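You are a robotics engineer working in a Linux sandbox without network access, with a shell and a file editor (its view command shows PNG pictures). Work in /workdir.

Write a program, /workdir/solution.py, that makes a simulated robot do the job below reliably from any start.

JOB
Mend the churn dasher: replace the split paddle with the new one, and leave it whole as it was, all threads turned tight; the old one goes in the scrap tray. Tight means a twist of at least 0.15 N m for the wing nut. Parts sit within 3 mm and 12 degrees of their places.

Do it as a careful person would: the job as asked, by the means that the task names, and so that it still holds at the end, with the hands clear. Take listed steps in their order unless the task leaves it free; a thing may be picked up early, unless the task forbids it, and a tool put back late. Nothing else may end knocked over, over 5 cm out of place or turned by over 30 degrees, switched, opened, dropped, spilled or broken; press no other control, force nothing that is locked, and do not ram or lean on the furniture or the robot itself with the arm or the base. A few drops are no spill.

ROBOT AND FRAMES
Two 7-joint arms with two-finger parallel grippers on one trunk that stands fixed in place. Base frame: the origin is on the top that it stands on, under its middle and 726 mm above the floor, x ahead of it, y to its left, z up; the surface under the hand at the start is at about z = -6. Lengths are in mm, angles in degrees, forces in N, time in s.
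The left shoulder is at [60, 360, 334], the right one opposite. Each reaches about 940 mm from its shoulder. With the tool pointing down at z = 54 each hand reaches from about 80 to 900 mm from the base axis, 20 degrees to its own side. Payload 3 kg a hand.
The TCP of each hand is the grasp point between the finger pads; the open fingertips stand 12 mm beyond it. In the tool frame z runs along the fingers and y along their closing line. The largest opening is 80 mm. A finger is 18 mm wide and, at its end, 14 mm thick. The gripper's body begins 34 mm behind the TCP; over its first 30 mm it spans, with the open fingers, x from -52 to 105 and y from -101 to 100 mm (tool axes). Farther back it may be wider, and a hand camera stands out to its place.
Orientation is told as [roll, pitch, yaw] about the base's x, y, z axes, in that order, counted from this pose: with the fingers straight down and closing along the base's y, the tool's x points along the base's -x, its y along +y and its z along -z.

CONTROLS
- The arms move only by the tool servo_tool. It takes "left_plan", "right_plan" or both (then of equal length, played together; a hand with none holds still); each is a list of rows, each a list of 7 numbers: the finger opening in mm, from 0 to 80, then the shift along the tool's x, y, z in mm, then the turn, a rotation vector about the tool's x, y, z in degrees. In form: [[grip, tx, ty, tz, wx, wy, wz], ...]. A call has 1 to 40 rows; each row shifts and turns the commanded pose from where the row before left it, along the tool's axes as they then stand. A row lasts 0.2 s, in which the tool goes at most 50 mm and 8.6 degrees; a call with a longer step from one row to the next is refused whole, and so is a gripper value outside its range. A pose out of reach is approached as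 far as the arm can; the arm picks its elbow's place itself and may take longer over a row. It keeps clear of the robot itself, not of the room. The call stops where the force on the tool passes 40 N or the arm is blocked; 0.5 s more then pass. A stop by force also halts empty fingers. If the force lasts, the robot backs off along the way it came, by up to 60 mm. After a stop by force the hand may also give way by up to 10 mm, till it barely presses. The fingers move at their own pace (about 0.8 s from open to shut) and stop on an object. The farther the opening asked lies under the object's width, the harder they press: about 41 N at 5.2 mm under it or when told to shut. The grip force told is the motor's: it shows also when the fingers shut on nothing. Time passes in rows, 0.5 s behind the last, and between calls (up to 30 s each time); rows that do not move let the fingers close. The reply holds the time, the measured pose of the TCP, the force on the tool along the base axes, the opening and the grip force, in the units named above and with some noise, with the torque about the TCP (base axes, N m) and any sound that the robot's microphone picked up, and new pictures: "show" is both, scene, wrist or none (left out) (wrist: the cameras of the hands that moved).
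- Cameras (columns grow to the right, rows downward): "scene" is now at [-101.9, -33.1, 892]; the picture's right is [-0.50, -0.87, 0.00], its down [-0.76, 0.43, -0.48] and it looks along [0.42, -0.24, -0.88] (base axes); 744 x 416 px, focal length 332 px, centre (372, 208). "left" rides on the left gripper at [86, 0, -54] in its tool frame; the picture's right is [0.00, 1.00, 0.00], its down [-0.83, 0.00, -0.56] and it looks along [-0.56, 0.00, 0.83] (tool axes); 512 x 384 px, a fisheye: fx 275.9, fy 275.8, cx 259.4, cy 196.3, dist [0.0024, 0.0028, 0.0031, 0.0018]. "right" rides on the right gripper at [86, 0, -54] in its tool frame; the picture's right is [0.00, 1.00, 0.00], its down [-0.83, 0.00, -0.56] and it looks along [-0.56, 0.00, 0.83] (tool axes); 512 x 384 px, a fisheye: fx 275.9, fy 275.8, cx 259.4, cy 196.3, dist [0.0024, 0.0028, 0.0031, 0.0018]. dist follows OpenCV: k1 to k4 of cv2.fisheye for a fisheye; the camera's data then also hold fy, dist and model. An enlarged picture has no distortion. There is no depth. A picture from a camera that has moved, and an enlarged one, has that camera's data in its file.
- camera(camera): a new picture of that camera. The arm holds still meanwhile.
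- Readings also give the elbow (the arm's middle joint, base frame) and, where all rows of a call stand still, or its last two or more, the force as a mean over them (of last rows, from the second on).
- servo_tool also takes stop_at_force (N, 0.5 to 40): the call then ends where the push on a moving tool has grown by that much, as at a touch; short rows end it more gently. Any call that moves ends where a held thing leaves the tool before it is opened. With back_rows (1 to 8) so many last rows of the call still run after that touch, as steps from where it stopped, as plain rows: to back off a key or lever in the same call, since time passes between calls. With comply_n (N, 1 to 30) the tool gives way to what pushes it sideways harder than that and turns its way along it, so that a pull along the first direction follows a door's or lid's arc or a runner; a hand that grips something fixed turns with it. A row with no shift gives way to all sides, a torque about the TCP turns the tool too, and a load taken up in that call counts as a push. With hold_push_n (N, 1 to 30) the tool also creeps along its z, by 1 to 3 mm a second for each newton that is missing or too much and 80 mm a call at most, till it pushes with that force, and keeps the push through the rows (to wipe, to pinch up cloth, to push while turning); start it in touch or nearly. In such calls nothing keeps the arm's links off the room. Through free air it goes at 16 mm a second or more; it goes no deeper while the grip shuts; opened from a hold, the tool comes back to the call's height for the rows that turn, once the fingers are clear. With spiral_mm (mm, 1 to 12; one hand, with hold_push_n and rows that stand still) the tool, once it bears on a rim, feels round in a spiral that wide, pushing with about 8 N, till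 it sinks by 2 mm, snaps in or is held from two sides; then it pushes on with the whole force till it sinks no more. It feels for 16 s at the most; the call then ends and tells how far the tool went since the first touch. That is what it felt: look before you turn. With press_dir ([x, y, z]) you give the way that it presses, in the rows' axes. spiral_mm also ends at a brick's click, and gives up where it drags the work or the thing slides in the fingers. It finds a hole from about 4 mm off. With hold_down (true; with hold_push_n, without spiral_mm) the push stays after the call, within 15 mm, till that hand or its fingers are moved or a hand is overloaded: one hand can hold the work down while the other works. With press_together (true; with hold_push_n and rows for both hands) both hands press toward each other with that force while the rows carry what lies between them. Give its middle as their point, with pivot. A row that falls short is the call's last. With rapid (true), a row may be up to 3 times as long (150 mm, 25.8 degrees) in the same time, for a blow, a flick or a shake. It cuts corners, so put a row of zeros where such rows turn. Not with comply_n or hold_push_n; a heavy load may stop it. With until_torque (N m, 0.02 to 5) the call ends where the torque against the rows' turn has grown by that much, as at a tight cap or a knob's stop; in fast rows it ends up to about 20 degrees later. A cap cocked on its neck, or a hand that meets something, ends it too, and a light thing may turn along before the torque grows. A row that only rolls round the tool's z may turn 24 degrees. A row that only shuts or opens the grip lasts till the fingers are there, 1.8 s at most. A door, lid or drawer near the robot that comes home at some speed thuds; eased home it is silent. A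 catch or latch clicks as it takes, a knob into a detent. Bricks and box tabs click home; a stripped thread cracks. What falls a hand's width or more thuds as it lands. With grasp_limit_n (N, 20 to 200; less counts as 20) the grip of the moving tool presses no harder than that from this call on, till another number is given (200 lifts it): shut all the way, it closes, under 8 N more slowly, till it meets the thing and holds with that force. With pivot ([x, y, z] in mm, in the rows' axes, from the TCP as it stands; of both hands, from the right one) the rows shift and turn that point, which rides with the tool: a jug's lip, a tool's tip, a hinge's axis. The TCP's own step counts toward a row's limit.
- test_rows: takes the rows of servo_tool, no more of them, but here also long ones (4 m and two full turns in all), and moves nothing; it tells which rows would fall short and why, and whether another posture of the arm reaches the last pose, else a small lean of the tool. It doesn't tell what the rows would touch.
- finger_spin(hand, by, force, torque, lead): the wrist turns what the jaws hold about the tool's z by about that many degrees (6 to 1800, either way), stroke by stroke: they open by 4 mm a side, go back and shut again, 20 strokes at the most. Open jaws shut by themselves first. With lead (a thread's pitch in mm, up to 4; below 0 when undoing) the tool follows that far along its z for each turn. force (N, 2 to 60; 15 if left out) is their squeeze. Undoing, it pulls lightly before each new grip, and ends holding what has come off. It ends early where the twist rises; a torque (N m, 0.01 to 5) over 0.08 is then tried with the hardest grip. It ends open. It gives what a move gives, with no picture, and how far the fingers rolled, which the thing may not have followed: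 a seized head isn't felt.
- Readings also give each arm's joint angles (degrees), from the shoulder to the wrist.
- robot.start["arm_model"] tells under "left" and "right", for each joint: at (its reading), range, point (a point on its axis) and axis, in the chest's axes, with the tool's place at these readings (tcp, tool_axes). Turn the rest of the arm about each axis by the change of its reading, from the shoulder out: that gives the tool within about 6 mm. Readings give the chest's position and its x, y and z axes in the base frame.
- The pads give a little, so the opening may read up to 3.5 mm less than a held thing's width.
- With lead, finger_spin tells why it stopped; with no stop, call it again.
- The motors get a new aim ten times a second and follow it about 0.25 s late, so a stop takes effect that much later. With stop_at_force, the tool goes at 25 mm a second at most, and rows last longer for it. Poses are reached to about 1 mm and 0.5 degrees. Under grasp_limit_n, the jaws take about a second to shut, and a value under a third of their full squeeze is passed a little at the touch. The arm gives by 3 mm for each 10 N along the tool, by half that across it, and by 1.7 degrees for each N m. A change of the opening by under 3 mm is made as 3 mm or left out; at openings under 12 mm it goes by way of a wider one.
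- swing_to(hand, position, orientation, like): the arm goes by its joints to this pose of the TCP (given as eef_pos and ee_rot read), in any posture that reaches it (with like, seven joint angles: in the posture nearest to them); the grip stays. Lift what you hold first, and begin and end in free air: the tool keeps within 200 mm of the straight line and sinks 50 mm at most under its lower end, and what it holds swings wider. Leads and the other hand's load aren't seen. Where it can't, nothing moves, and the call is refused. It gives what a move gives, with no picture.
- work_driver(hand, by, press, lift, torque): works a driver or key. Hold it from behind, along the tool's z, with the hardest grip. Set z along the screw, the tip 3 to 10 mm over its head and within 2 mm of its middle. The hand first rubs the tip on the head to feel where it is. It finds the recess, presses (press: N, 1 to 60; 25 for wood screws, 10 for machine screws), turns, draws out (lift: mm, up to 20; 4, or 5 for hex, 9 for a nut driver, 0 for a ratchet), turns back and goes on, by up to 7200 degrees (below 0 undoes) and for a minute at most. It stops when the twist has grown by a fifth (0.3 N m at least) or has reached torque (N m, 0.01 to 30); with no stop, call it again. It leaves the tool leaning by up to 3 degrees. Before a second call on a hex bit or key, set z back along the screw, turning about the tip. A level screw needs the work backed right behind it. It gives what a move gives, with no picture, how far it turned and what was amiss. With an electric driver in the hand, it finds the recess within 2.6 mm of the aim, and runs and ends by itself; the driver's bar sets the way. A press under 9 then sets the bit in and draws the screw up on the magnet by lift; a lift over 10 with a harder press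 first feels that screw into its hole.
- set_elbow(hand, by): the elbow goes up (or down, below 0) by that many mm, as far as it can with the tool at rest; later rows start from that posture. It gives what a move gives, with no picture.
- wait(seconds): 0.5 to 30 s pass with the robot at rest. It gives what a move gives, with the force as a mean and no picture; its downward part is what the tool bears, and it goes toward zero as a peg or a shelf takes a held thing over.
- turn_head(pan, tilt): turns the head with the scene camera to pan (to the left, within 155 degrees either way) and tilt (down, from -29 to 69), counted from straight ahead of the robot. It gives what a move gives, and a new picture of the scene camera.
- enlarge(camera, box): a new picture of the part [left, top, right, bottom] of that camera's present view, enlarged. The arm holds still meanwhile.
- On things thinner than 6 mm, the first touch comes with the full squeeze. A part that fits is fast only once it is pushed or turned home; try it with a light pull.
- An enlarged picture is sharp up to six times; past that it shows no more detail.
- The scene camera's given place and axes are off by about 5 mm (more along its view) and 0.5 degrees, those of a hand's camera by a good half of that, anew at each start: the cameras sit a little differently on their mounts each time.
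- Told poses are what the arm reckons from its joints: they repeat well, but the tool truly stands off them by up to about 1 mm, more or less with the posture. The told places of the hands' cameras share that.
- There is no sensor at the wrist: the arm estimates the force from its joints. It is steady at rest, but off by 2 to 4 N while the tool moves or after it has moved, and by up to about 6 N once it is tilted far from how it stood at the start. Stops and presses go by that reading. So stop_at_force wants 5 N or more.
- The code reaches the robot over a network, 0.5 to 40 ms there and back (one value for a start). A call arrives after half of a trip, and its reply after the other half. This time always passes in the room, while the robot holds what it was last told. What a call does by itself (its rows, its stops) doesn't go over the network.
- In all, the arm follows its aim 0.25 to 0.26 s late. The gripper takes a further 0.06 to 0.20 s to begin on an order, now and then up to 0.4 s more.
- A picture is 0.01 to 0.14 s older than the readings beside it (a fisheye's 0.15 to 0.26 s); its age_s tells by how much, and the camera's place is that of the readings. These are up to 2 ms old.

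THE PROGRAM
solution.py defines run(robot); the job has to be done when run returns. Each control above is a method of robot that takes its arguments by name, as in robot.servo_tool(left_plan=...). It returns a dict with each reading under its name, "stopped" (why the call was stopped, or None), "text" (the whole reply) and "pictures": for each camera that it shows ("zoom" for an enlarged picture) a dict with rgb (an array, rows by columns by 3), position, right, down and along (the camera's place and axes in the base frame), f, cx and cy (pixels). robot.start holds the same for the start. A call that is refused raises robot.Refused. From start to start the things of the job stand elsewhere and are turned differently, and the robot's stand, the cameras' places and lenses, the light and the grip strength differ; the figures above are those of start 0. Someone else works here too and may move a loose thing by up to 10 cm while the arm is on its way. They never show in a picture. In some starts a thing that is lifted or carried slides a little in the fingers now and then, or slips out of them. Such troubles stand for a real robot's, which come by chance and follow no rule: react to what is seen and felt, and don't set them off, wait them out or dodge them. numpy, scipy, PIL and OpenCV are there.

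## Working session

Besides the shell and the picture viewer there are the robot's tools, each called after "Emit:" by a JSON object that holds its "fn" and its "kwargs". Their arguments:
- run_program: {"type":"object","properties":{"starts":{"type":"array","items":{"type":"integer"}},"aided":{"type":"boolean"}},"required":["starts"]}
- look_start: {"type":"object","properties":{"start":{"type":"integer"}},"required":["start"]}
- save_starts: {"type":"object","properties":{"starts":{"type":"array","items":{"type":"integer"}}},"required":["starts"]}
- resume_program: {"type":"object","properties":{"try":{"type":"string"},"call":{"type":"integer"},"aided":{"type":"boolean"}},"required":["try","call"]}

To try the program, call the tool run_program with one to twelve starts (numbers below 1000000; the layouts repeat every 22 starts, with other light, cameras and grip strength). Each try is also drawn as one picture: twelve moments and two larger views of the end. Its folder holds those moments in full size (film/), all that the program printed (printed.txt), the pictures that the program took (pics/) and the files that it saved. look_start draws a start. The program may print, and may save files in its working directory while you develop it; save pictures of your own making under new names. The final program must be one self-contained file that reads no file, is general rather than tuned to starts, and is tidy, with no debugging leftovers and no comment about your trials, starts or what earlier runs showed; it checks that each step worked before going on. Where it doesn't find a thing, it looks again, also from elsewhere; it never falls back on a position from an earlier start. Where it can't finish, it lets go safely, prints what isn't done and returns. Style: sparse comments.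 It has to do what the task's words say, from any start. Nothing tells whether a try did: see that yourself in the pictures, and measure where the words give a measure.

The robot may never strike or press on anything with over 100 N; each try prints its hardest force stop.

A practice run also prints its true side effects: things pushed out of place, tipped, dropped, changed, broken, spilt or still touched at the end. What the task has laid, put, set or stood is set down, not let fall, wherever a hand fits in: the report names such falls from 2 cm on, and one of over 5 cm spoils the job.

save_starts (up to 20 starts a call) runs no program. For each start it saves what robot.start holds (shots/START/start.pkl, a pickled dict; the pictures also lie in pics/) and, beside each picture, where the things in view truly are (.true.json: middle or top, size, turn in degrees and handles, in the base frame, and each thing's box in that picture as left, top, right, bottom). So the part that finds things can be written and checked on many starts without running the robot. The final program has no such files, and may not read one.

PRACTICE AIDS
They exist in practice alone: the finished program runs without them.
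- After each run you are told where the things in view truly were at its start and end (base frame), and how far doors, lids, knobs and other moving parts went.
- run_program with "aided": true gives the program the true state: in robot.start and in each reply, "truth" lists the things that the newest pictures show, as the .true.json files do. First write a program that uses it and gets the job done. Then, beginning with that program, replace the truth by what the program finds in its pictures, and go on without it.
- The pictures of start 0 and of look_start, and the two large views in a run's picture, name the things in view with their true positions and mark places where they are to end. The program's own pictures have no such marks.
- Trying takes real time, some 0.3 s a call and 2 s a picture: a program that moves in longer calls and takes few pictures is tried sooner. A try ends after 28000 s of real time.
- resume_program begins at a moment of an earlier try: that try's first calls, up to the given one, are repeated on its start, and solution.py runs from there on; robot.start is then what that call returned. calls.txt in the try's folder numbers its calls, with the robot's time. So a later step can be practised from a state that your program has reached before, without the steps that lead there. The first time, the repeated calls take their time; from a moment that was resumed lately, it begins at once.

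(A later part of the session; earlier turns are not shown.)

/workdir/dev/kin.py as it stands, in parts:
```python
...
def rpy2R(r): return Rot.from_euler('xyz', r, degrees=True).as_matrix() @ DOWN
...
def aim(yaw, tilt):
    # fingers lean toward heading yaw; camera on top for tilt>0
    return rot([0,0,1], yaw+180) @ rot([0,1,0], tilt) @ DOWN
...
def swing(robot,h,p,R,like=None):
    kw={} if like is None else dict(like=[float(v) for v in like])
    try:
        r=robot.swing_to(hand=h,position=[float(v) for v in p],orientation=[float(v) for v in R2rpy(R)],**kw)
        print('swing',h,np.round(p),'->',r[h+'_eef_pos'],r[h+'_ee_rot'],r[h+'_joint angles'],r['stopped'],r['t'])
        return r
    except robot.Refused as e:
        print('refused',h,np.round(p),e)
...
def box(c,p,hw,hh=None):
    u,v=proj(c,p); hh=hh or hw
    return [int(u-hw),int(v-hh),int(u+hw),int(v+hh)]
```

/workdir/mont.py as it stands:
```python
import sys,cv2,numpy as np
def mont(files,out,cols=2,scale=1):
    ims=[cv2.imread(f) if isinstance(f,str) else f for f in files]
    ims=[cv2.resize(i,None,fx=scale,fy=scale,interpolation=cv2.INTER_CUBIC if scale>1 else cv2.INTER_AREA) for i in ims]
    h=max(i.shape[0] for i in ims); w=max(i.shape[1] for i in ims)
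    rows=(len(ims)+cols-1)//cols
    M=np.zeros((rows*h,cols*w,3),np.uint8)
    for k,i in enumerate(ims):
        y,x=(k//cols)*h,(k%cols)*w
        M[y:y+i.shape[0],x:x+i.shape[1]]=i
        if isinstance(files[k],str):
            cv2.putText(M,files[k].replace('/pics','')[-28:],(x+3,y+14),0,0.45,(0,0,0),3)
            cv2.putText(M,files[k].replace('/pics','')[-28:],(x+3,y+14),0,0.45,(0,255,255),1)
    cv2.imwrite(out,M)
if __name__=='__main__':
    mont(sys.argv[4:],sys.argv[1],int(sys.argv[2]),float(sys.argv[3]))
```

View /workdir/v/a.png

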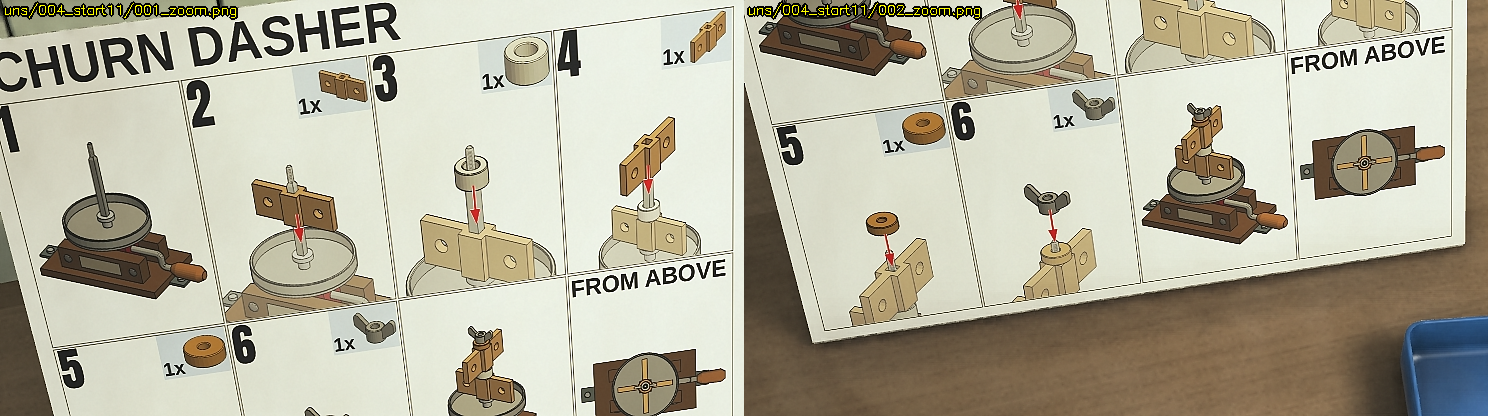

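View /workdir/v/b.png

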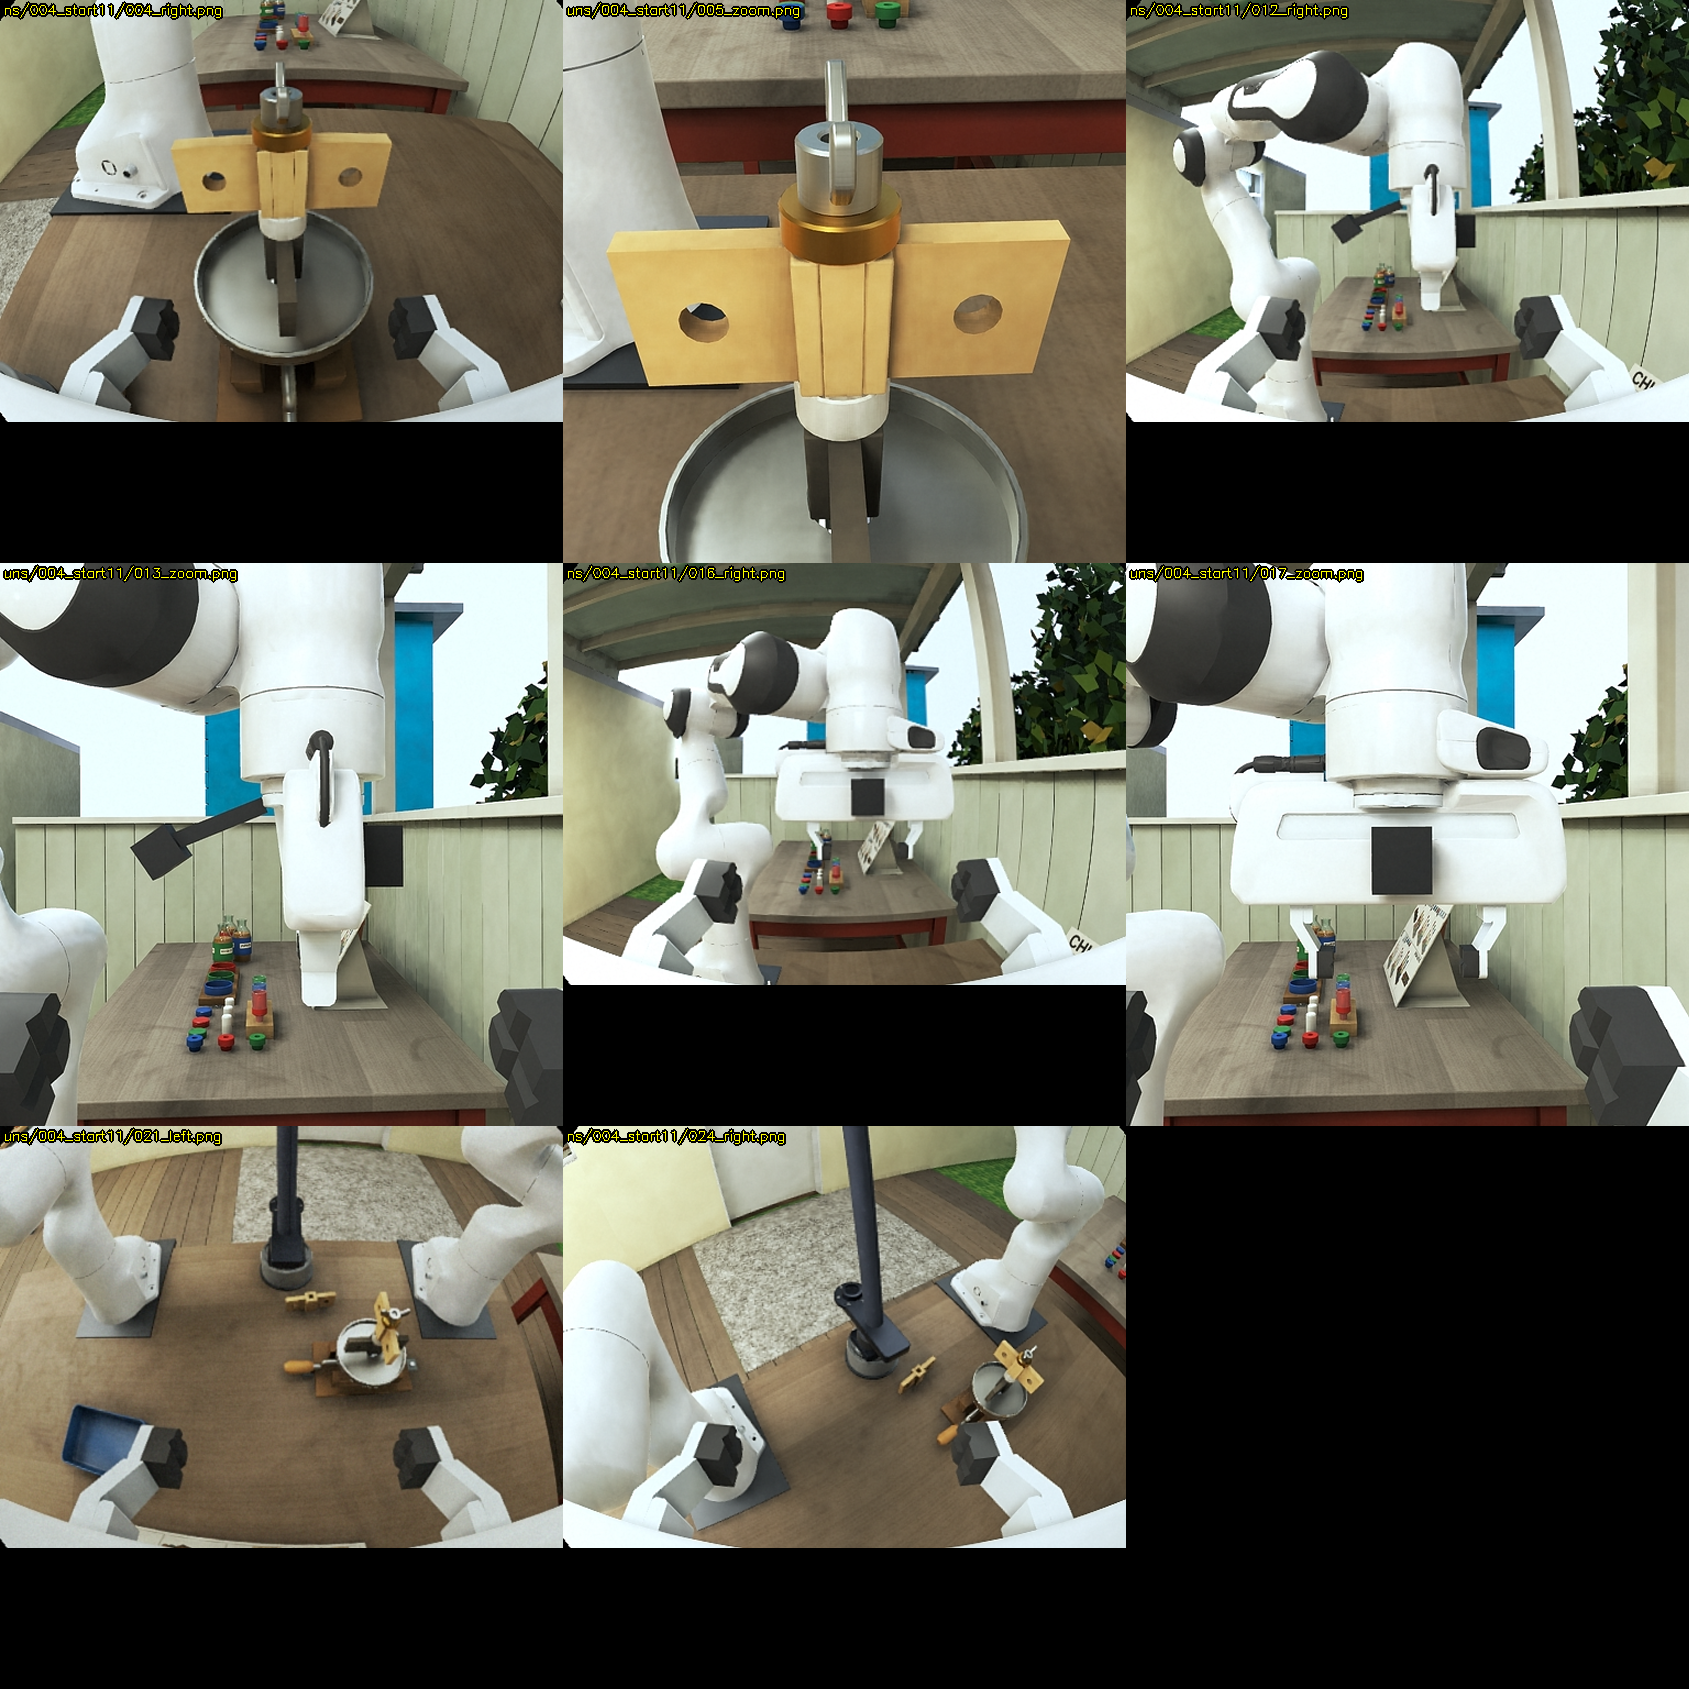

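```bash
cd /workdir; cat > dev/e2.py <<'E'
def run(robot):
    s=robot.start
    swing(robot,'left',[350,130,400],aim(180,0))
    robot.enlarge(camera='left',box=[110,260,180,330])
    swing(robot,'right',[350,-20,350],aim(90,124))
    c=robot.camera(camera='right')['pictures']['right']
    robot.enlarge(camera='right',box=box(c,[350,130,405],45))
    swing(robot,'left',[350,130,400],aim(150,0))
    robot.enlarge(camera='right',box=box(c,[370,165,405],40))
    swing(robot,'left',[310,130,400],aim(90,0))
    robot.enlarge(camera='right',box=box(c,[350,130,405],40))
    r=robot.servo_tool(left_plan=[[0,0,0,0,0,0,0],[0,0,20,0,0,0,0],[0,0,20,0,0,0,0]],show='wrist');print(r['text'])
    robot.enlarge(camera='right',box=box(c,[350,130,410],45))
    swing(robot,'left',[400,400,450],aim(180,0))
    swing(robot,'right',[350,0,300],aim(180,110))
    robot.turn_head(pan=90,tilt=60)
    robot.camera(camera='right')
    swing(robot,'right',[350,0,700],aim(180,124))
    robot.camera(camera='right')
    for p,t in ((0,69),(0,30),(-90,69),(150,69)):
        r=robot.turn_head(pan=p,tilt=t);print(p,t,r['t'],r['pictures']['scene']['position'])
E
cat dev/kin.py dev/e2.py > solution.py
```

```text
(no output)
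```

Emit:
{"fn": "run_program", "kwargs": {"starts": [11], "aided": true}}

```text
start 11: the program crashed; ended at 2 s after 5 calls; force stops 0; side effects: none; picture: runs/005_start11/film.png
truly, at the start (base frame, mm): paddle middle [91.0, 45.0, 14.0], turned -80.0 degrees; spacer middle [216.0, 132.0, 118.0], turned -88.0 degrees; paddle middle [216.0, 132.0, 143.0], turned 2.0 degrees; brass collar middle [216.0, 132.0, 165.0], turned -88.0 degrees; wing nut middle [216.0, 132.0, 179.0], turned -88.0 degrees; split paddle middle [216.0, 132.0, 94.0], turned -88.0 degrees; dash scrap top [369.0, -310.0, 0.0], turned -97.0 degrees; leaflet middle [602.0, -92.0, 128.0], turned -92.0 degrees
truly, at the end (base frame, mm): paddle middle [91.0, 45.0, 14.0], turned -80.0 degrees; spacer middle [216.0, 132.0, 118.0], turned -88.0 degrees; paddle middle [216.0, 132.0, 143.0], turned 2.0 degrees; brass collar middle [216.0, 132.0, 165.0], turned -88.0 degrees; wing nut middle [216.0, 132.0, 179.0], turned -88.0 degrees; split paddle middle [216.0, 132.0, 94.0], turned -88.0 degrees; dash scrap top [369.0, -310.0, 0.0], turned -97.0 degrees; leaflet middle [602.0, -92.0, 128.0], turned -92.0 degrees
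swing left [350 130 400] -> [349.7, 129.7, 400.3] [0.2, -0.1, 0.0] [7.5, -38.2, 25.3, 140.8, 15.6, 75.2, 23.8] None 1.5
refused right [350 -20 350] it found no way there; nothing moved
Traceback (most recent call last):
  File "solution.py", line 62, in run
    robot.enlarge(camera='right',box=box(c,[350,130,405],45))
    ~~~~~~~~~~~~~^^^^^^^^^^^^^^^^^^^^^^^^^^^^^^^^^^^^^^^^^^^^
Refused: 769 is not a number from 0 to 512
```

```bash
cd /workdir; cat > dev/e2.py <<'E'
def run(robot):
    s=robot.start
    swing(robot,'right',[216,62,128],aim(90,80))
    swing(robot,'right',[330,-120,440],aim(90,124))
    swing(robot,'left',[330,30,510],aim(180,0))
    robot.enlarge(camera='left',box=[110,260,180,330])
    c=robot.camera(camera='right')['pictures']['right']
    robot.enlarge(camera='right',box=box(c,[330,30,515],45))
    swing(robot,'left',[330,30,510],aim(150,0))
    robot.enlarge(camera='right',box=box(c,[350,65,510],30))
    swing(robot,'left',[290,0,510],aim(90,0))
    robot.enlarge(camera='right',box=box(c,[330,0,520],45))
    r=robot.servo_tool(left_plan=[[0,0,0,0,0,0,0],[0,0,20,0,0,0,0],[0,0,20,0,0,0,0]],show='wrist');print(r['text'])
    robot.enlarge(camera='right',box=box(c,[330,0,520],45))
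    swing(robot,'left',[400,400,450],aim(180,0))
    swing(robot,'right',[250,0,300],aim(160,90))
    robot.turn_head(pan=90,tilt=60)
    robot.camera(camera='right')
    swing(robot,'right',[200,0,600],aim(160,110))
    robot.camera(camera='right')
    for p,t in ((0,69),(0,30),(-90,69),(150,69)):
        r=robot.turn_head(pan=p,tilt=t);print(p,t,r['t'],r['pictures']['scene']['position'])
E
cat dev/kin.py dev/e2.py > solution.py
```

```text
(no output)
```

Emit:
{"fn": "run_program", "kwargs": {"starts": [11], "aided": true}}

```text
start 11: the program ran to its end; ended at 35 s after 22 calls; force stops 0; side effects: none; picture: runs/006_start11/film.png
truly, at the start (base frame, mm): paddle middle [91.0, 45.0, 14.0], turned -80.0 degrees; spacer middle [216.0, 132.0, 118.0], turned -88.0 degrees; paddle middle [216.0, 132.0, 143.0], turned 2.0 degrees; brass collar middle [216.0, 132.0, 165.0], turned -88.0 degrees; wing nut middle [216.0, 132.0, 179.0], turned -88.0 degrees; split paddle middle [216.0, 132.0, 94.0], turned -88.0 degrees; dash scrap top [369.0, -310.0, 0.0], turned -97.0 degrees; leaflet middle [602.0, -92.0, 128.0], turned -92.0 degrees
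truly, at the end (base frame, mm): paddle middle [91.0, 45.0, 14.0], turned -80.0 degrees; paddle middle [216.0, 132.0, 143.0], turned 2.0 degrees; brass collar middle [216.0, 132.0, 165.0], turned -88.0 degrees; wing nut middle [216.0, 132.0, 179.0], turned -88.0 degrees; split paddle middle [216.0, 132.0, 94.0], turned -88.0 degrees; dash scrap top [369.0, -310.0, 0.0], turned -97.0 degrees
swing right [216  62 128] -> [216.4, 61.9, 127.6] [-1.3, 80.0, -91.3] [-22.3, 45.4, 65.3, 155.3, 136.7, 47.6, -27.2] None 4.0
swing right [ 330 -120  440] -> [329.5, -120.0, 440.0] [-179.8, 55.8, 90.3] [-102.5, 66.9, 109.9, 169.4, 91.2, 57.7, 26.1] None 7.0
swing left [330  30 510] -> [330.8, 30.5, 509.9] [0.0, 0.1, 0.1] [11.4, -27.9, 29.8, 116.2, 13.5, 88.6, 38.0] None 9.2
swing left [330  30 510] -> [330.2, 29.8, 509.8] [0.0, 0.0, -30.1] [32.9, -24.2, 13.9, 116.6, 5.7, 87.0, 15.3] None 11.4
swing left [290   0 510] -> [289.5, -0.0, 509.5] [0.1, 0.1, -90.2] [73.3, -24.0, -12.3, 116.6, -5.1, 86.9, -27.9] None 13.3
t: 15.3
left_eef_pos: [330.4, 0.6, 509.6]
left_ee_rot: [0.0, 0.1, -90.2]
left_force: [0.2, -1.2, 1.5]
left_moment: [-0.24, 0.1, -0.07]
left_grip_width: 0.0
left_grasp_force: 18.0
left_joint angles: [71.6, -20.1, -15.1, 112.9, -5.2, 86.6, -32.5]
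left_elbow: [70.1, 399.1, 658.1]
right_eef_pos: [329.7, -119.8, 439.9]
right_ee_rot: [-179.7, 55.8, 90.3]
right_force: [-1.0, 3.0, 1.8]
right_moment: [0.16, -0.17, -0.21]
right_grip_width: 80.0
right_grasp_force: 0.0
right_joint angles: [-102.4, 66.8, 109.8, 169.3, 91.2, 57.7, 26.1]
right_elbow: [75.9, -650.1, 484.1]
left joints allow a turn about the tool's z of: [220.0, -160.0]
chest position: [0.1, 0.1, 334.1]
chest axes: [[1.0, 0.0, 0.0], [0.0, 1.0, 0.0], [0.0, 0.0, 1.0]]
head pan, tilt: [-11.4, 67.7]
swing left [400 400 450] -> [400.7, 399.6, 449.6] [0.0, -0.2, 0.1] [28.1, -44.7, -24.9, 137.1, -17.3, 84.8, 11.5] None 18.1
solution.py:71: UserWarning: Gimbal lock detected. Setting third angle to zero since it is not possible to uniquely determine all angles.
  swing(robot,'right',[250,0,300],aim(160,90))
swing right [250   0 300] -> [250.5, -0.3, 300.0] [103.8, 89.9, 83.8] [-40.1, 41.9, 78.2, 134.9, 38.2, 84.1, 51.1] None 20.6
swing right [200   0 600] -> [199.7, -0.2, 600.3] [-179.7, 70.1, 160.4] [15.4, -16.9, 17.2, 133.6, 97.4, 134.5, 71.1] None 25.4
0 69 27.5 [-1.028e+02  1.000e-01  8.838e+02]
0 30 29.0 [-66.5  -0.  936.9]
-90 69 31.1 [-159.9  -57.1  883.8]
150 69 35.0 [-209.5   28.6  883.8]
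```

```bash
cd /workdir; R=runs/006_start11;  python3 mont.py v/b.png 4 0.8 $(ls $R/pics/*.png | grep -v '/000_' | grep -v scene)
```

```text
(no output)
```

View /workdir/v/b.png

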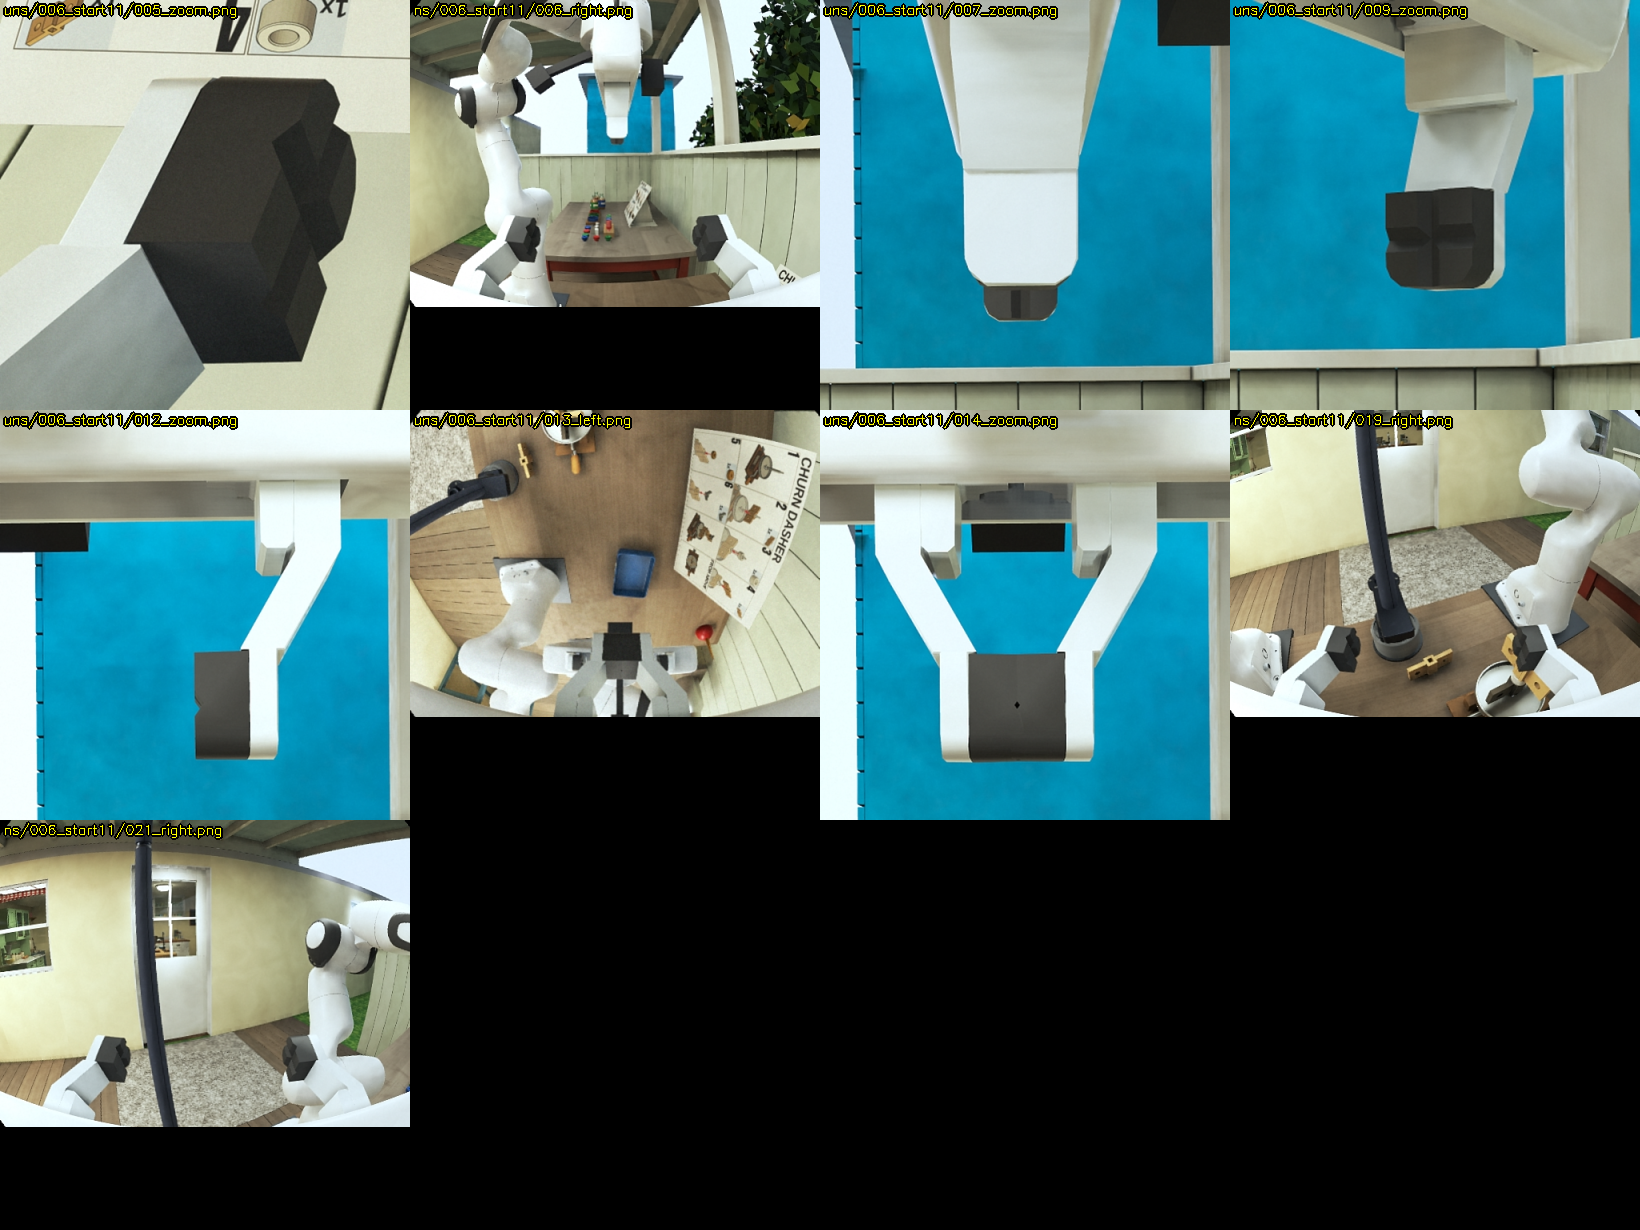

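```bash
cd /workdir; cat >> dev/kin.py <<'E'
import warnings; warnings.filterwarnings('ignore')
class H:
    def __init__(s,robot,h):
        s.robot=robot;s.h=h;s.r=robot.start;s.g=80
        s.cp,s.cR=s.p,s.R
    @property
    def p(s): return np.array(s.r[s.h+'_eef_pos'])
    @property
    def R(s): return rpy2R(s.r[s.h+'_ee_rot'])
    def st(s,tag=''):
        r=s.r;h=s.h
        print(tag,r['t'],r[h+'_eef_pos'],'err',np.round(s.p-s.cp,1),np.round(Rot.from_matrix(s.R@s.cR.T).as_rotvec(degrees=True),1),'F',r[h+'_force'],'M',r[h+'_moment'],'w',r[h+'_grip_width'],r[h+'_grasp_force'],r['stopped'] or '',[l for l in r['text'].split('\n') if not l.startswith(('left_','right_','t:','chest','head')) and 'allow a turn' not in l] or '')
    def swing(s,p,R,like=None):
        r=swing(s.robot,s.h,p,R,like)
        if r: s.r=r; s.cp,s.cR=np.array(p,float),R
        return r
    def rows(s,rows,**kw):
        s.r=s.robot.servo_tool(**{s.h+'_plan':[[float(v) for v in r] for r in rows]},**kw)
        for r in rows:
            s.cp=s.cp+s.cR@np.array(r[1:4],float); s.cR=s.cR@Rot.from_rotvec(r[4:7],degrees=True).as_matrix()
        return s.r
    def go(s,p=None,R=None,g=None,step=20,meas=False,**kw):
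        if g is not None: s.g=g
        p=s.cp if p is None else np.array(p,float); R=s.cR if R is None else R
        if meas: s.cp,s.cR=s.p,s.R
        w=Rot.from_matrix(s.cR.T@R).as_rotvec(degrees=True); d=p-s.cp
        n=int(max(1,np.ceil(np.linalg.norm(d)/step),np.ceil(np.linalg.norm(w)/8)))
        rows=[[s.g,*((s.cR@Rot.from_rotvec(w*i/n,degrees=True).as_matrix()).T@d/n),*(w/n)] for i in range(n)]
        for i in range(0,n,40): s.rows(rows[i:i+40],**kw)
        return s.r
    def grip(s,g,**kw):
        s.g=g; return s.rows([[g,0,0,0,0,0,0]],**kw)
    def pic(s,p=None,hw=60):
        r=s.robot.camera(camera=s.h); c=r['pictures'][s.h]
        if p is not None:
            b=np.clip(box(c,p,hw),0,[512,384,512,384]).tolist(); s.robot.enlarge(camera=s.h,box=b)
        return r
def tr(r,*names):
    for t in r['truth']:
        if t['name'] in names: print('   ',t['name'],t['centre'],t['yaw'],t['tilt'],t['foot_top_z'])
E
cat > dev/e3.py <<'E'
def run(robot):
    s=robot.start
    T={t['name']:t for t in s['truth']}
    N=np.array(T['wing nut']['centre']); yaw=T['wing nut']['yaw']
    swing(robot,'left',[400,500,450],aim(180,0))
    h=H(robot,'right')
    R=aim(yaw+90+180,0)
    h.swing(N+[0,0,60],R,like=[70,0,0,110,0,70,25]);h.st()
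    for i in range(3): h.go(h.cp+[0.3,0,0]);h.st('dx.3')
    for i in range(3): h.go(h.cp+[-0.3,0,0]);h.st('-dx.3')
    for i in range(2): h.go(h.cp);h.st('0')
    for d in ([10,0,0],[-10,0,0],[0,10,0],[0,-10,0],[0,0,10],[0,0,-10]): h.go(h.cp+d);h.st(str(d))
    h.r=robot.wait(seconds=2);h.st('wait')
    h.go(N+[0,0,7],g=55);h.st('down');h.pic(N)
    for k in range(4):
        h.grip(0,grasp_limit_n=25);h.st('grip')
        if k==0: h.pic(N)
        for j in range(3):
            h.rows([[0,0,0,0,0,0,-5]]*2);h.st('turn');tr(h.r,'wing nut')
        h.rows([[0,0,0,0,0,0,-15]]*10);h.st('turn');tr(h.r,'wing nut','split paddle')
        h.grip(55);h.st('open')
        h.rows([[55,0,0,0,0,0,22.5]]*8);h.st('back')
    h.pic(N)
E
cat dev/kin.py dev/e3.py > solution.py
```

```text
(no output)
```

Emit:
{"fn": "run_program", "kwargs": {"starts": [11], "aided": true}}

```text
start 11: the program ran to its end; ended at 57 s after 52 calls; force stops 0; side effects: none; picture: runs/007_start11/film.png
truly, at the start (base frame, mm): paddle middle [91.0, 45.0, 14.0], turned -80.0 degrees; spacer middle [216.0, 132.0, 118.0], turned -88.0 degrees; paddle middle [216.0, 132.0, 143.0], turned 2.0 degrees; brass collar middle [216.0, 132.0, 165.0], turned -88.0 degrees; wing nut middle [216.0, 132.0, 179.0], turned -88.0 degrees; split paddle middle [216.0, 132.0, 94.0], turned -88.0 degrees; dash scrap top [369.0, -310.0, 0.0], turned -97.0 degrees; leaflet middle [602.0, -92.0, 128.0], turned -92.0 degrees
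truly, at the end (base frame, mm): paddle middle [91.0, 45.0, 14.0], turned -80.0 degrees; spacer middle [216.0, 132.0, 119.0], turned -87.0 degrees; paddle middle [216.0, 132.0, 143.0], turned 4.0 degrees; brass collar middle [216.0, 132.0, 165.0], turned -86.0 degrees; wing nut middle [216.0, 132.0, 181.0], turned -87.0 degrees; split paddle middle [216.0, 132.0, 94.0], turned -87.0 degrees; dash scrap top [369.0, -310.0, 0.0], turned -97.0 degrees
 [-0.3, 0.2, 1.2] M [0.06, 0.0, 0.23] w 55.4 0.0  
back 37.8 [215.8, 132.6, 186.2] err [-0.2  0.6  0.2] [ 0.2 -0.1 -0.4] F [-1.1, 0.5, 1.0] M [0.07, 0.14, 0.04] w 55.4 0.1  
grip 39.5 [215.8, 132.3, 186.1] err [-0.2  0.3  0.1] [ 0.1 -0.1  0. ] F [-0.7, -0.6, 1.4] M [0.15, 0.19, 0.11] w 37.4 24.0  
turn 40.4 [215.8, 132.3, 186.2] err [-0.2  0.3  0.2] [ 0.1 -0.1  0. ] F [-1.8, -1.5, 1.1] M [0.23, -0.14, 0.14] w 37.4 23.9  
    wing nut [216.0, 132.0, 180.0] -78.0 0 [170.0, 190.0]
turn 41.3 [215.8, 132.2, 186.2] err [-0.2  0.2  0.2] [ 0.1 -0.1 -0.1] F [-0.4, -1.0, 1.9] M [0.07, 0.07, 0.24] w 37.4 23.8  
    wing nut [216.0, 132.0, 180.0] -68.0 0 [170.0, 190.0]
turn 42.2 [215.8, 132.2, 186.2] err [-0.2  0.2  0.2] [ 0.1 -0.  -0.1] F [-1.0, -0.6, 0.6] M [0.08, 0.06, 0.21] w 37.4 23.6  
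    wing nut [216.0, 132.0, 180.0] -58.0 0 [170.0, 190.0]
turn 44.8 [216.3, 132.3, 186.6] err [0.3 0.3 0.6] [-0.1 -0.   0.1] F [-0.5, 0.1, 3.6] M [-0.12, -0.12, 0.33] w 37.4 24.3  
    wing nut [216.0, 132.0, 181.0] 93.0 0 [171.0, 191.0]
    split paddle [216.0, 132.0, 94.0] -87.0 0 [76.0, 112.0]
open 45.9 [216.3, 132.2, 185.4] err [ 0.3  0.2 -0.6] [-0.1  0.1  0.2] F [0.0, 0.7, 0.4] M [-0.07, 0.0, 0.43] w 55.4 0.0  
back 48.0 [215.9, 132.3, 185.7] err [-0.1  0.3 -0.3] [ 0.1 -0.3 -0.3] F [-0.1, 1.8, 1.1] M [-0.22, -0.05, 0.27] w 55.4 0.2  
grip 49.0 [216.2, 132.2, 185.7] err [ 0.2  0.2 -0.3] [ 0.2  0.1 -0.1] F [0.3, 1.9, 0.7] M [-0.21, -0.1, 0.34] w 37.4 23.9  
turn 49.9 [216.2, 132.2, 185.7] err [ 0.2  0.2 -0.3] [ 0.2  0.2 -0. ] F [-1.9, -0.5, 1.5] M [0.1, -0.02, 0.28] w 37.4 23.9  
    wing nut [216.0, 132.0, 181.0] 103.0 0 [171.0, 191.0]
turn 50.8 [216.2, 132.3, 185.8] err [ 0.2  0.3 -0.2] [ 0.1  0.3 -0.1] F [0.0, 0.0, 1.0] M [0.01, 0.07, 0.27] w 37.4 23.3  
    wing nut [216.0, 132.0, 181.0] 113.0 0 [171.0, 191.0]
turn 51.8 [216.2, 132.3, 185.8] err [ 0.2  0.3 -0.2] [ 0.2 -0.1 -0.3] F [-1.1, 0.7, 0.9] M [0.06, -0.02, 0.29] w 37.4 24.3  
    wing nut [216.0, 132.0, 181.0] 123.0 0 [171.0, 191.0]
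turn 54.3 [215.8, 132.2, 186.3] err [-0.2  0.2  0.3] [-0.1  0.2 -0.1] F [-1.1, 0.4, 1.8] M [-0.08, -0.08, 0.33] w 37.4 24.1  
    wing nut [216.0, 132.0, 181.0] -87.0 0 [171.0, 191.0]
    split paddle [216.0, 132.0, 94.0] -87.0 0 [76.0, 112.0]
open 55.2 [215.8, 132.2, 186.2] err [-0.2  0.2  0.2] [-0.1  0.2  0. ] F [-1.3, 0.2, 1.6] M [-0.05, -0.12, 0.34] w 55.4 0.1  
back 57.3 [216.0, 132.2, 186.0] err [ 0.   0.2 -0. ] [ 0.2 -0.1 -0.3] F [-0.6, -0.5, 2.3] M [0.03, 0.02, 0.28] w 55.4 0.1
```

```bash
cd /workdir; R=$(ls -d runs/* | tail -1); head -45 $R/printed.txt;  python3 mont.py v/b.png 3 0.8 $(ls $R/pics/*zoom.png)
```

```text
swing left [400 500 450] -> [399.4, 499.8, 449.6] [0.0, -0.1, 0.2] [-8.3, -35.8, -10.8, 134.7, -6.4, 80.5, -15.9] None 1.3
swing right [216. 132. 239.] -> [216.1, 132.3, 238.8] [0.2, 0.0, 1.8] [82.6, 1.6, -10.2, 131.5, 0.5, 46.7, 70.3] None 4.7
 4.7 [216.1, 132.3, 238.8] err [ 0.1  0.3 -0.2] [ 0.2  0.  -0.2] F [-0.6, -0.4, 2.6] M [0.07, -0.12, 0.27] w 80.0 0.1  
dx.3 5.4 [216.5, 132.2, 238.8] err [ 0.2  0.2 -0.2] [ 0.2  0.  -0.2] F [-0.6, -0.4, 2.6] M [0.07, -0.12, 0.27] w 80.0 0.1  
dx.3 6.1 [216.5, 132.2, 238.8] err [-0.1  0.2 -0.2] [ 0.2  0.  -0.2] F [-0.6, -0.4, 2.6] M [0.07, -0.12, 0.27] w 80.0 0.1  
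dx.3 6.8 [217.4, 131.8, 238.8] err [ 0.5 -0.2 -0.2] [ 0.2  0.  -0.2] F [-0.5, -0.7, 2.0] M [0.05, -0.03, 0.21] w 80.0 0.0  
-dx.3 7.6 [216.3, 132.2, 238.6] err [-0.3  0.2 -0.4] [ 0.2  0.  -0.2] F [-0.3, -0.9, 1.7] M [0.07, 0.0, 0.21] w 80.0 0.2  
-dx.3 8.3 [216.4, 132.2, 238.7] err [ 0.1  0.2 -0.3] [ 0.2  0.  -0.2] F [-0.4, -1.0, 1.8] M [0.08, 0.0, 0.2] w 80.0 0.0  
-dx.3 9.0 [216.4, 132.2, 238.6] err [ 0.4  0.2 -0.4] [ 0.2  0.  -0.2] F [-0.3, -1.0, 1.8] M [0.08, 0.0, 0.21] w 80.0 0.1  
0 9.8 [216.4, 132.2, 238.6] err [ 0.4  0.2 -0.4] [ 0.2  0.  -0.2] F [-0.3, -1.0, 1.7] M [0.08, 0.01, 0.2] w 80.0 0.0  
0 10.5 [216.4, 132.2, 238.6] err [ 0.4  0.2 -0.4] [ 0.2  0.  -0.2] F [-0.3, -1.0, 1.8] M [0.08, 0.0, 0.21] w 80.0 0.1  
[10, 0, 0] 11.2 [225.9, 131.9, 238.6] err [-0.1 -0.1 -0.4] [ 0.1  0.1 -0.2] F [-1.6, -0.7, 1.9] M [0.0, -0.26, 0.21] w 80.0 0.1  
[-10, 0, 0] 11.9 [216.4, 132.2, 239.7] err [0.4 0.2 0.7] [ 0.2  0.  -0.2] F [-0.3, 0.3, 1.1] M [0.14, 0.01, 0.1] w 80.0 0.0  
[0, 10, 0] 12.7 [215.6, 142.3, 239.0] err [-0.4  0.3  0. ] [ 0.1  0.1 -0.2] F [0.2, -0.7, -0.1] M [0.09, -0.09, 0.18] w 80.0 0.1  
[0, -10, 0] 13.4 [216.0, 132.2, 239.5] err [0.  0.2 0.5] [ 0.3  0.  -0.2] F [-1.1, 0.6, 0.9] M [0.01, -0.01, 0.14] w 80.0 0.1  
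[0, 0, 10] 14.1 [215.9, 131.8, 249.4] err [-0.1 -0.2  0.4] [ 0.2  0.  -0.2] F [-0.6, 0.9, 0.2] M [-0.02, -0.05, 0.12] w 80.0 0.1  
[0, 0, -10] 14.8 [216.2, 131.9, 239.1] err [ 0.2 -0.1  0.1] [ 0.2  0.  -0.2] F [-1.8, 0.1, 1.8] M [-0.01, -0.03, 0.3] w 80.0 0.0  
wait 17.4 [216.2, 131.7, 239.3] err [ 0.2 -0.3  0.3] [ 0.2  0.  -0.2] F [-1.8, 0.0, 1.7] M [0.01, -0.03, 0.31] w 80.0 0.0  
down 18.5 [216.2, 132.0, 185.5] err [ 0.2  0.  -0.5] [ 0.2  0.  -0.2] F [0.1, -0.2, 2.6] M [-0.06, -0.08, 0.31] w 55.1 0.1  
grip 19.7 [216.1, 132.1, 185.7] err [ 0.1  0.1 -0.3] [ 0.2  0.  -0.2] F [-0.1, -0.1, 2.3] M [-0.07, -0.12, 0.32] w 37.4 23.7  
turn 20.7 [216.1, 132.1, 185.8] err [ 0.1  0.1 -0.2] [ 0.2  0.  -0.2] F [-0.4, -0.7, 1.7] M [0.2, -0.07, 0.28] w 37.4 24.3  
    wing nut [216.0, 132.0, 179.0] -78.0 0 [169.0, 189.0]
turn 21.6 [216.1, 132.1, 185.8] err [ 0.1  0.1 -0.2] [0.2 0.1 0.1] F [-0.4, 0.8, 2.5] M [-0.07, 0.09, 0.22] w 37.4 24.4  
    wing nut [216.0, 132.0, 179.0] -67.0 0 [169.0, 189.0]
turn 22.6 [216.1, 132.1, 185.8] err [ 0.1  0.1 -0.2] [ 0.2  0.1 -0.2] F [0.2, -1.6, 2.5] M [0.13, 0.02, 0.4] w 37.4 23.6  
    wing nut [216.0, 132.0, 179.0] -58.0 0 [169.0, 189.0]
turn 25.1 [216.1, 132.3, 186.2] err [0.1 0.3 0.2] [-0.2 -0.  -0. ] F [0.0, -0.9, 2.0] M [0.11, -0.01, 0.3] w 37.4 24.8  
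    wing nut [216.0, 132.0, 180.0] 93.0 0 [170.0, 190.0]
    split paddle [216.0, 132.0, 94.0] -87.0 0 [76.0, 112.0]
open 26.2 [216.1, 132.3, 186.2] err [0.1 0.3 0.2] [-0.2 -0.  -0.1] F [-0.1, -0.9, 1.8] M [0.1, -0.01, 0.28] w 55.4 0.2  
back 28.3 [215.9, 132.4, 185.9] err [-0.1  0.4 -0.1] [ 0.1 -0.2 -0.4] F [-1.7, 0.0, 2.1] M [0.04, -0.05, 0.19] w 55.4 0.0  
grip 29.3 [216.0, 132.3, 185.9] err [ 0.   0.3 -0.1] [ 0.1 -0.2 -0.1] F [-1.7, -0.8, 1.9] M [0.09, -0.05, 0.14] w 37.4 24.1  
turn 30.2 [216.0, 132.3, 185.9] err [ 0.   0.3 -0.1] [ 0.1 -0.2  0. ] F [-1.3, -1.2, 1.1] M [0.14, -0.09, 0.14] w 37.4 24.1  
    wing nut [216.0, 132.0, 180.0] 103.0 0 [170.0, 190.0]
turn 31.1 [216.0, 132.3, 185.9] err [ 0.   0.3 -0.1] [ 0.2 -0.1 -0.1] F [-1.4, -0.5, 1.0] M [0.09, -0.05, 0.2] w 37.4 23.9  
    wing nut [216.0, 132.0, 180.0] 113.0 0 [170.0, 190.0]
turn 32.1 [216.0, 132.3, 185.9] err [ 0.   0.3 -0.1] [ 0.2 -0.1  0. ] F [0.1, -0.7, 1.4] M [0.08, 0.08, 0.12] w 37.4 23.8  
    wing nut [216.0, 132.0, 180.0] 123.0 0 [170.0, 190.0]
turn 34.6 [216.1, 132.3, 186.4] err [0.1 0.3 0.4] [-0.1  0.2  0.3] F [-0.1, -0.5, 1.5] M [0.12, 0.01, 0.24] w 37.4 24.3  
    wing nut [216.0, 132.0, 180.0] -87.0 0 [170.0, 190.0]
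    split paddle [216.0, 132.0, 94.0] -87.0 0 [76.0, 112.0]
open 35.7 [216.1, 132.3, 186.3] err [0.1 0.3 0.3] [-0.1  0.2 -0.2] F [-0.3, 0.2, 1.2] M [0.06, 0.0, 0.23] w 55.4 0.0  
back 37.8 [215.8, 132.6, 186.2] err [-0.2  0.6  0.2] [ 0.2 -0.1 -0.4] F [-1.1, 0.5, 1.0] M [0.07, 0.14, 0.04] w 55.4 0.1  
grip 39.5 [215.8, 132.3, 186.1] err [-0.2  0.3  0.1] [ 0.1 -0.1  0. ] F [-0.7, -0.6, 1.4] M [0.15, 0.19, 0.11] w 37.4 24.0  
turn 40.4 [215.8, 132.3, 186.2] err [-0.2  0.3  0.2] [ 0.1 -0.1  0. ] F [-1.8, -1.5, 1.1] M [0.23, -0.14, 0.14] w 37.4 23.9  
```

View /workdir/v/b.png

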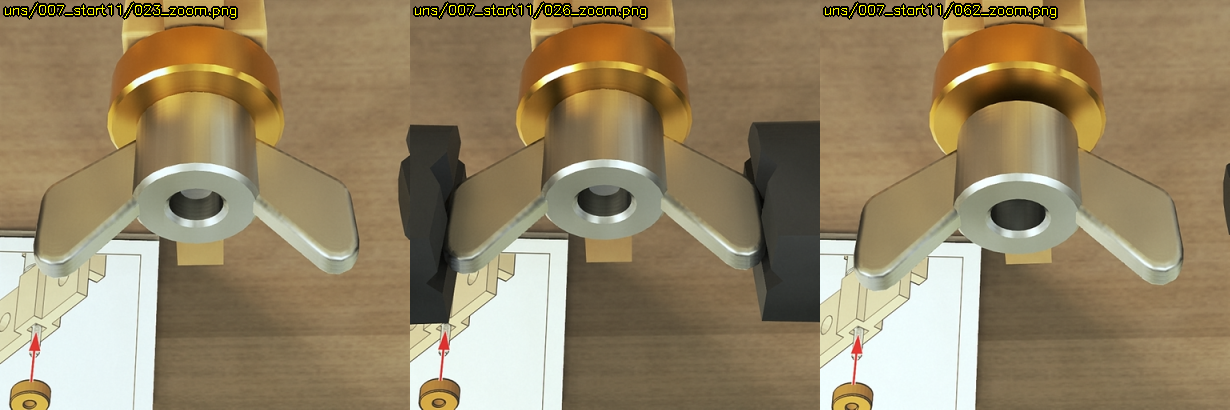

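```bash
cd /workdir; cat > dev/e4.py <<'E'
def run(robot):
    s=robot.start
    T={t['name']:t for t in s['truth']}
    N=np.array(T['wing nut']['centre']); yaw=T['wing nut']['yaw']; z0=N[2]-183
    A=lambda z: np.array([N[0],N[1],z0+z])
    swing(robot,'left',[400,500,450],aim(180,0))
    h=H(robot,'right')
    R=aim(yaw+90+180,0)
    h.swing(N+[0,0,60],R,like=[70,0,0,110,0,70,25])
    h.go(N+[0,0,7],g=50)
    for k in range(30):
        h.grip(0,grasp_limit_n=25)
        h.rows([[0,0,0,0,0,0,-22.5]]*8+[[0,0,0,-0.5,0,0,0]]);f0=h.r['right_force'][2]
        if k>=8:
            h.go(h.cp+[0,0,2.5]);f1=h.r['right_force'][2];print(k,f0,f1,np.round(h.p-h.cp,1),end=' ');tr(h.r,'wing nut')
            if f1-f0>-3.5: break
            h.go(h.cp+[0,0,-2.5])
        h.g=50;h.rows([[50,0,0,0,0,0,0]]+[[50,0,0,0,0,0,22.5]]*8)
    dz=h.cp[2]-[t for t in h.r['truth'] if t['name']=='wing nut'][0]['foot_top_z'][0]
    h.go(h.cp+[0,0,15]);h.st('up');h.pic(A(190))
    def put(x,y,dz,g):
        h.go([h.cp[0],h.cp[1],z0+200+dz]);h.go([x,y,z0+200+dz],step=40);h.go([x,y,z0+dz+6],step=40);h.st('over')
        h.go([x,y,z0+dz-3],step=1,stop_at_force=5);h.st('put');h.cp=h.p
        h.grip(g);h.go(h.cp+[0,0,30]);h.st('left it');h.pic([x,y,z0+8])
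        h.go([x,y,z0+250],step=40)
    put(330,0,dz,50)
    R=aim(yaw+90+180,0)
    h.go(A(250),R,step=40);h.go(A(178),g=40);h.pic(A(175),50);h.grip(0);h.st('collar');h.pic(A(175),50)
    h.go(A(205));h.pic(A(180));put(330,-60,13,40)
    h.go(A(250),R,step=40);h.go(A(190),g=40);h.pic(A(170),40);h.go(A(159),g=40);h.grip(0);h.st('paddle')
    h.go(A(222));h.st('up');h.pic(A(200),110);put(330,70,30,40)
    R=aim(yaw+180,45)
    h.go(A(250),R,step=40);h.go(A(200),g=40);h.pic(A(170),50);h.go(A(129),g=40);h.st('at');h.pic(A(140),80);h.grip(0);h.st('spacer')
    h.go(A(205));h.st('up');h.pic(A(190),50);put(270,-20,14,40)
    h.go(A(250)+[0,-25,0],R,step=40);h.go(A(108)+[0,-25,0],g=30);h.st('at');h.pic(A(120),100);h.grip(0);h.st('split')
    h.go(A(216)+[0,-25,0]);h.st('up');h.pic(A(200),100);put(250,-150,28,30)
    h.go(A(250)+[0,-70,0],aim(yaw+180,80),step=40,g=80);h.go(A(130)+[0,-70,0]);h.pic(A(140),100);h.pic(A(172),43)
    tr(h.r,'wing nut','brass collar','paddle','spacer','split paddle')
E
cat dev/kin.py dev/e4.py > solution.py
```

```text
(no output)
```

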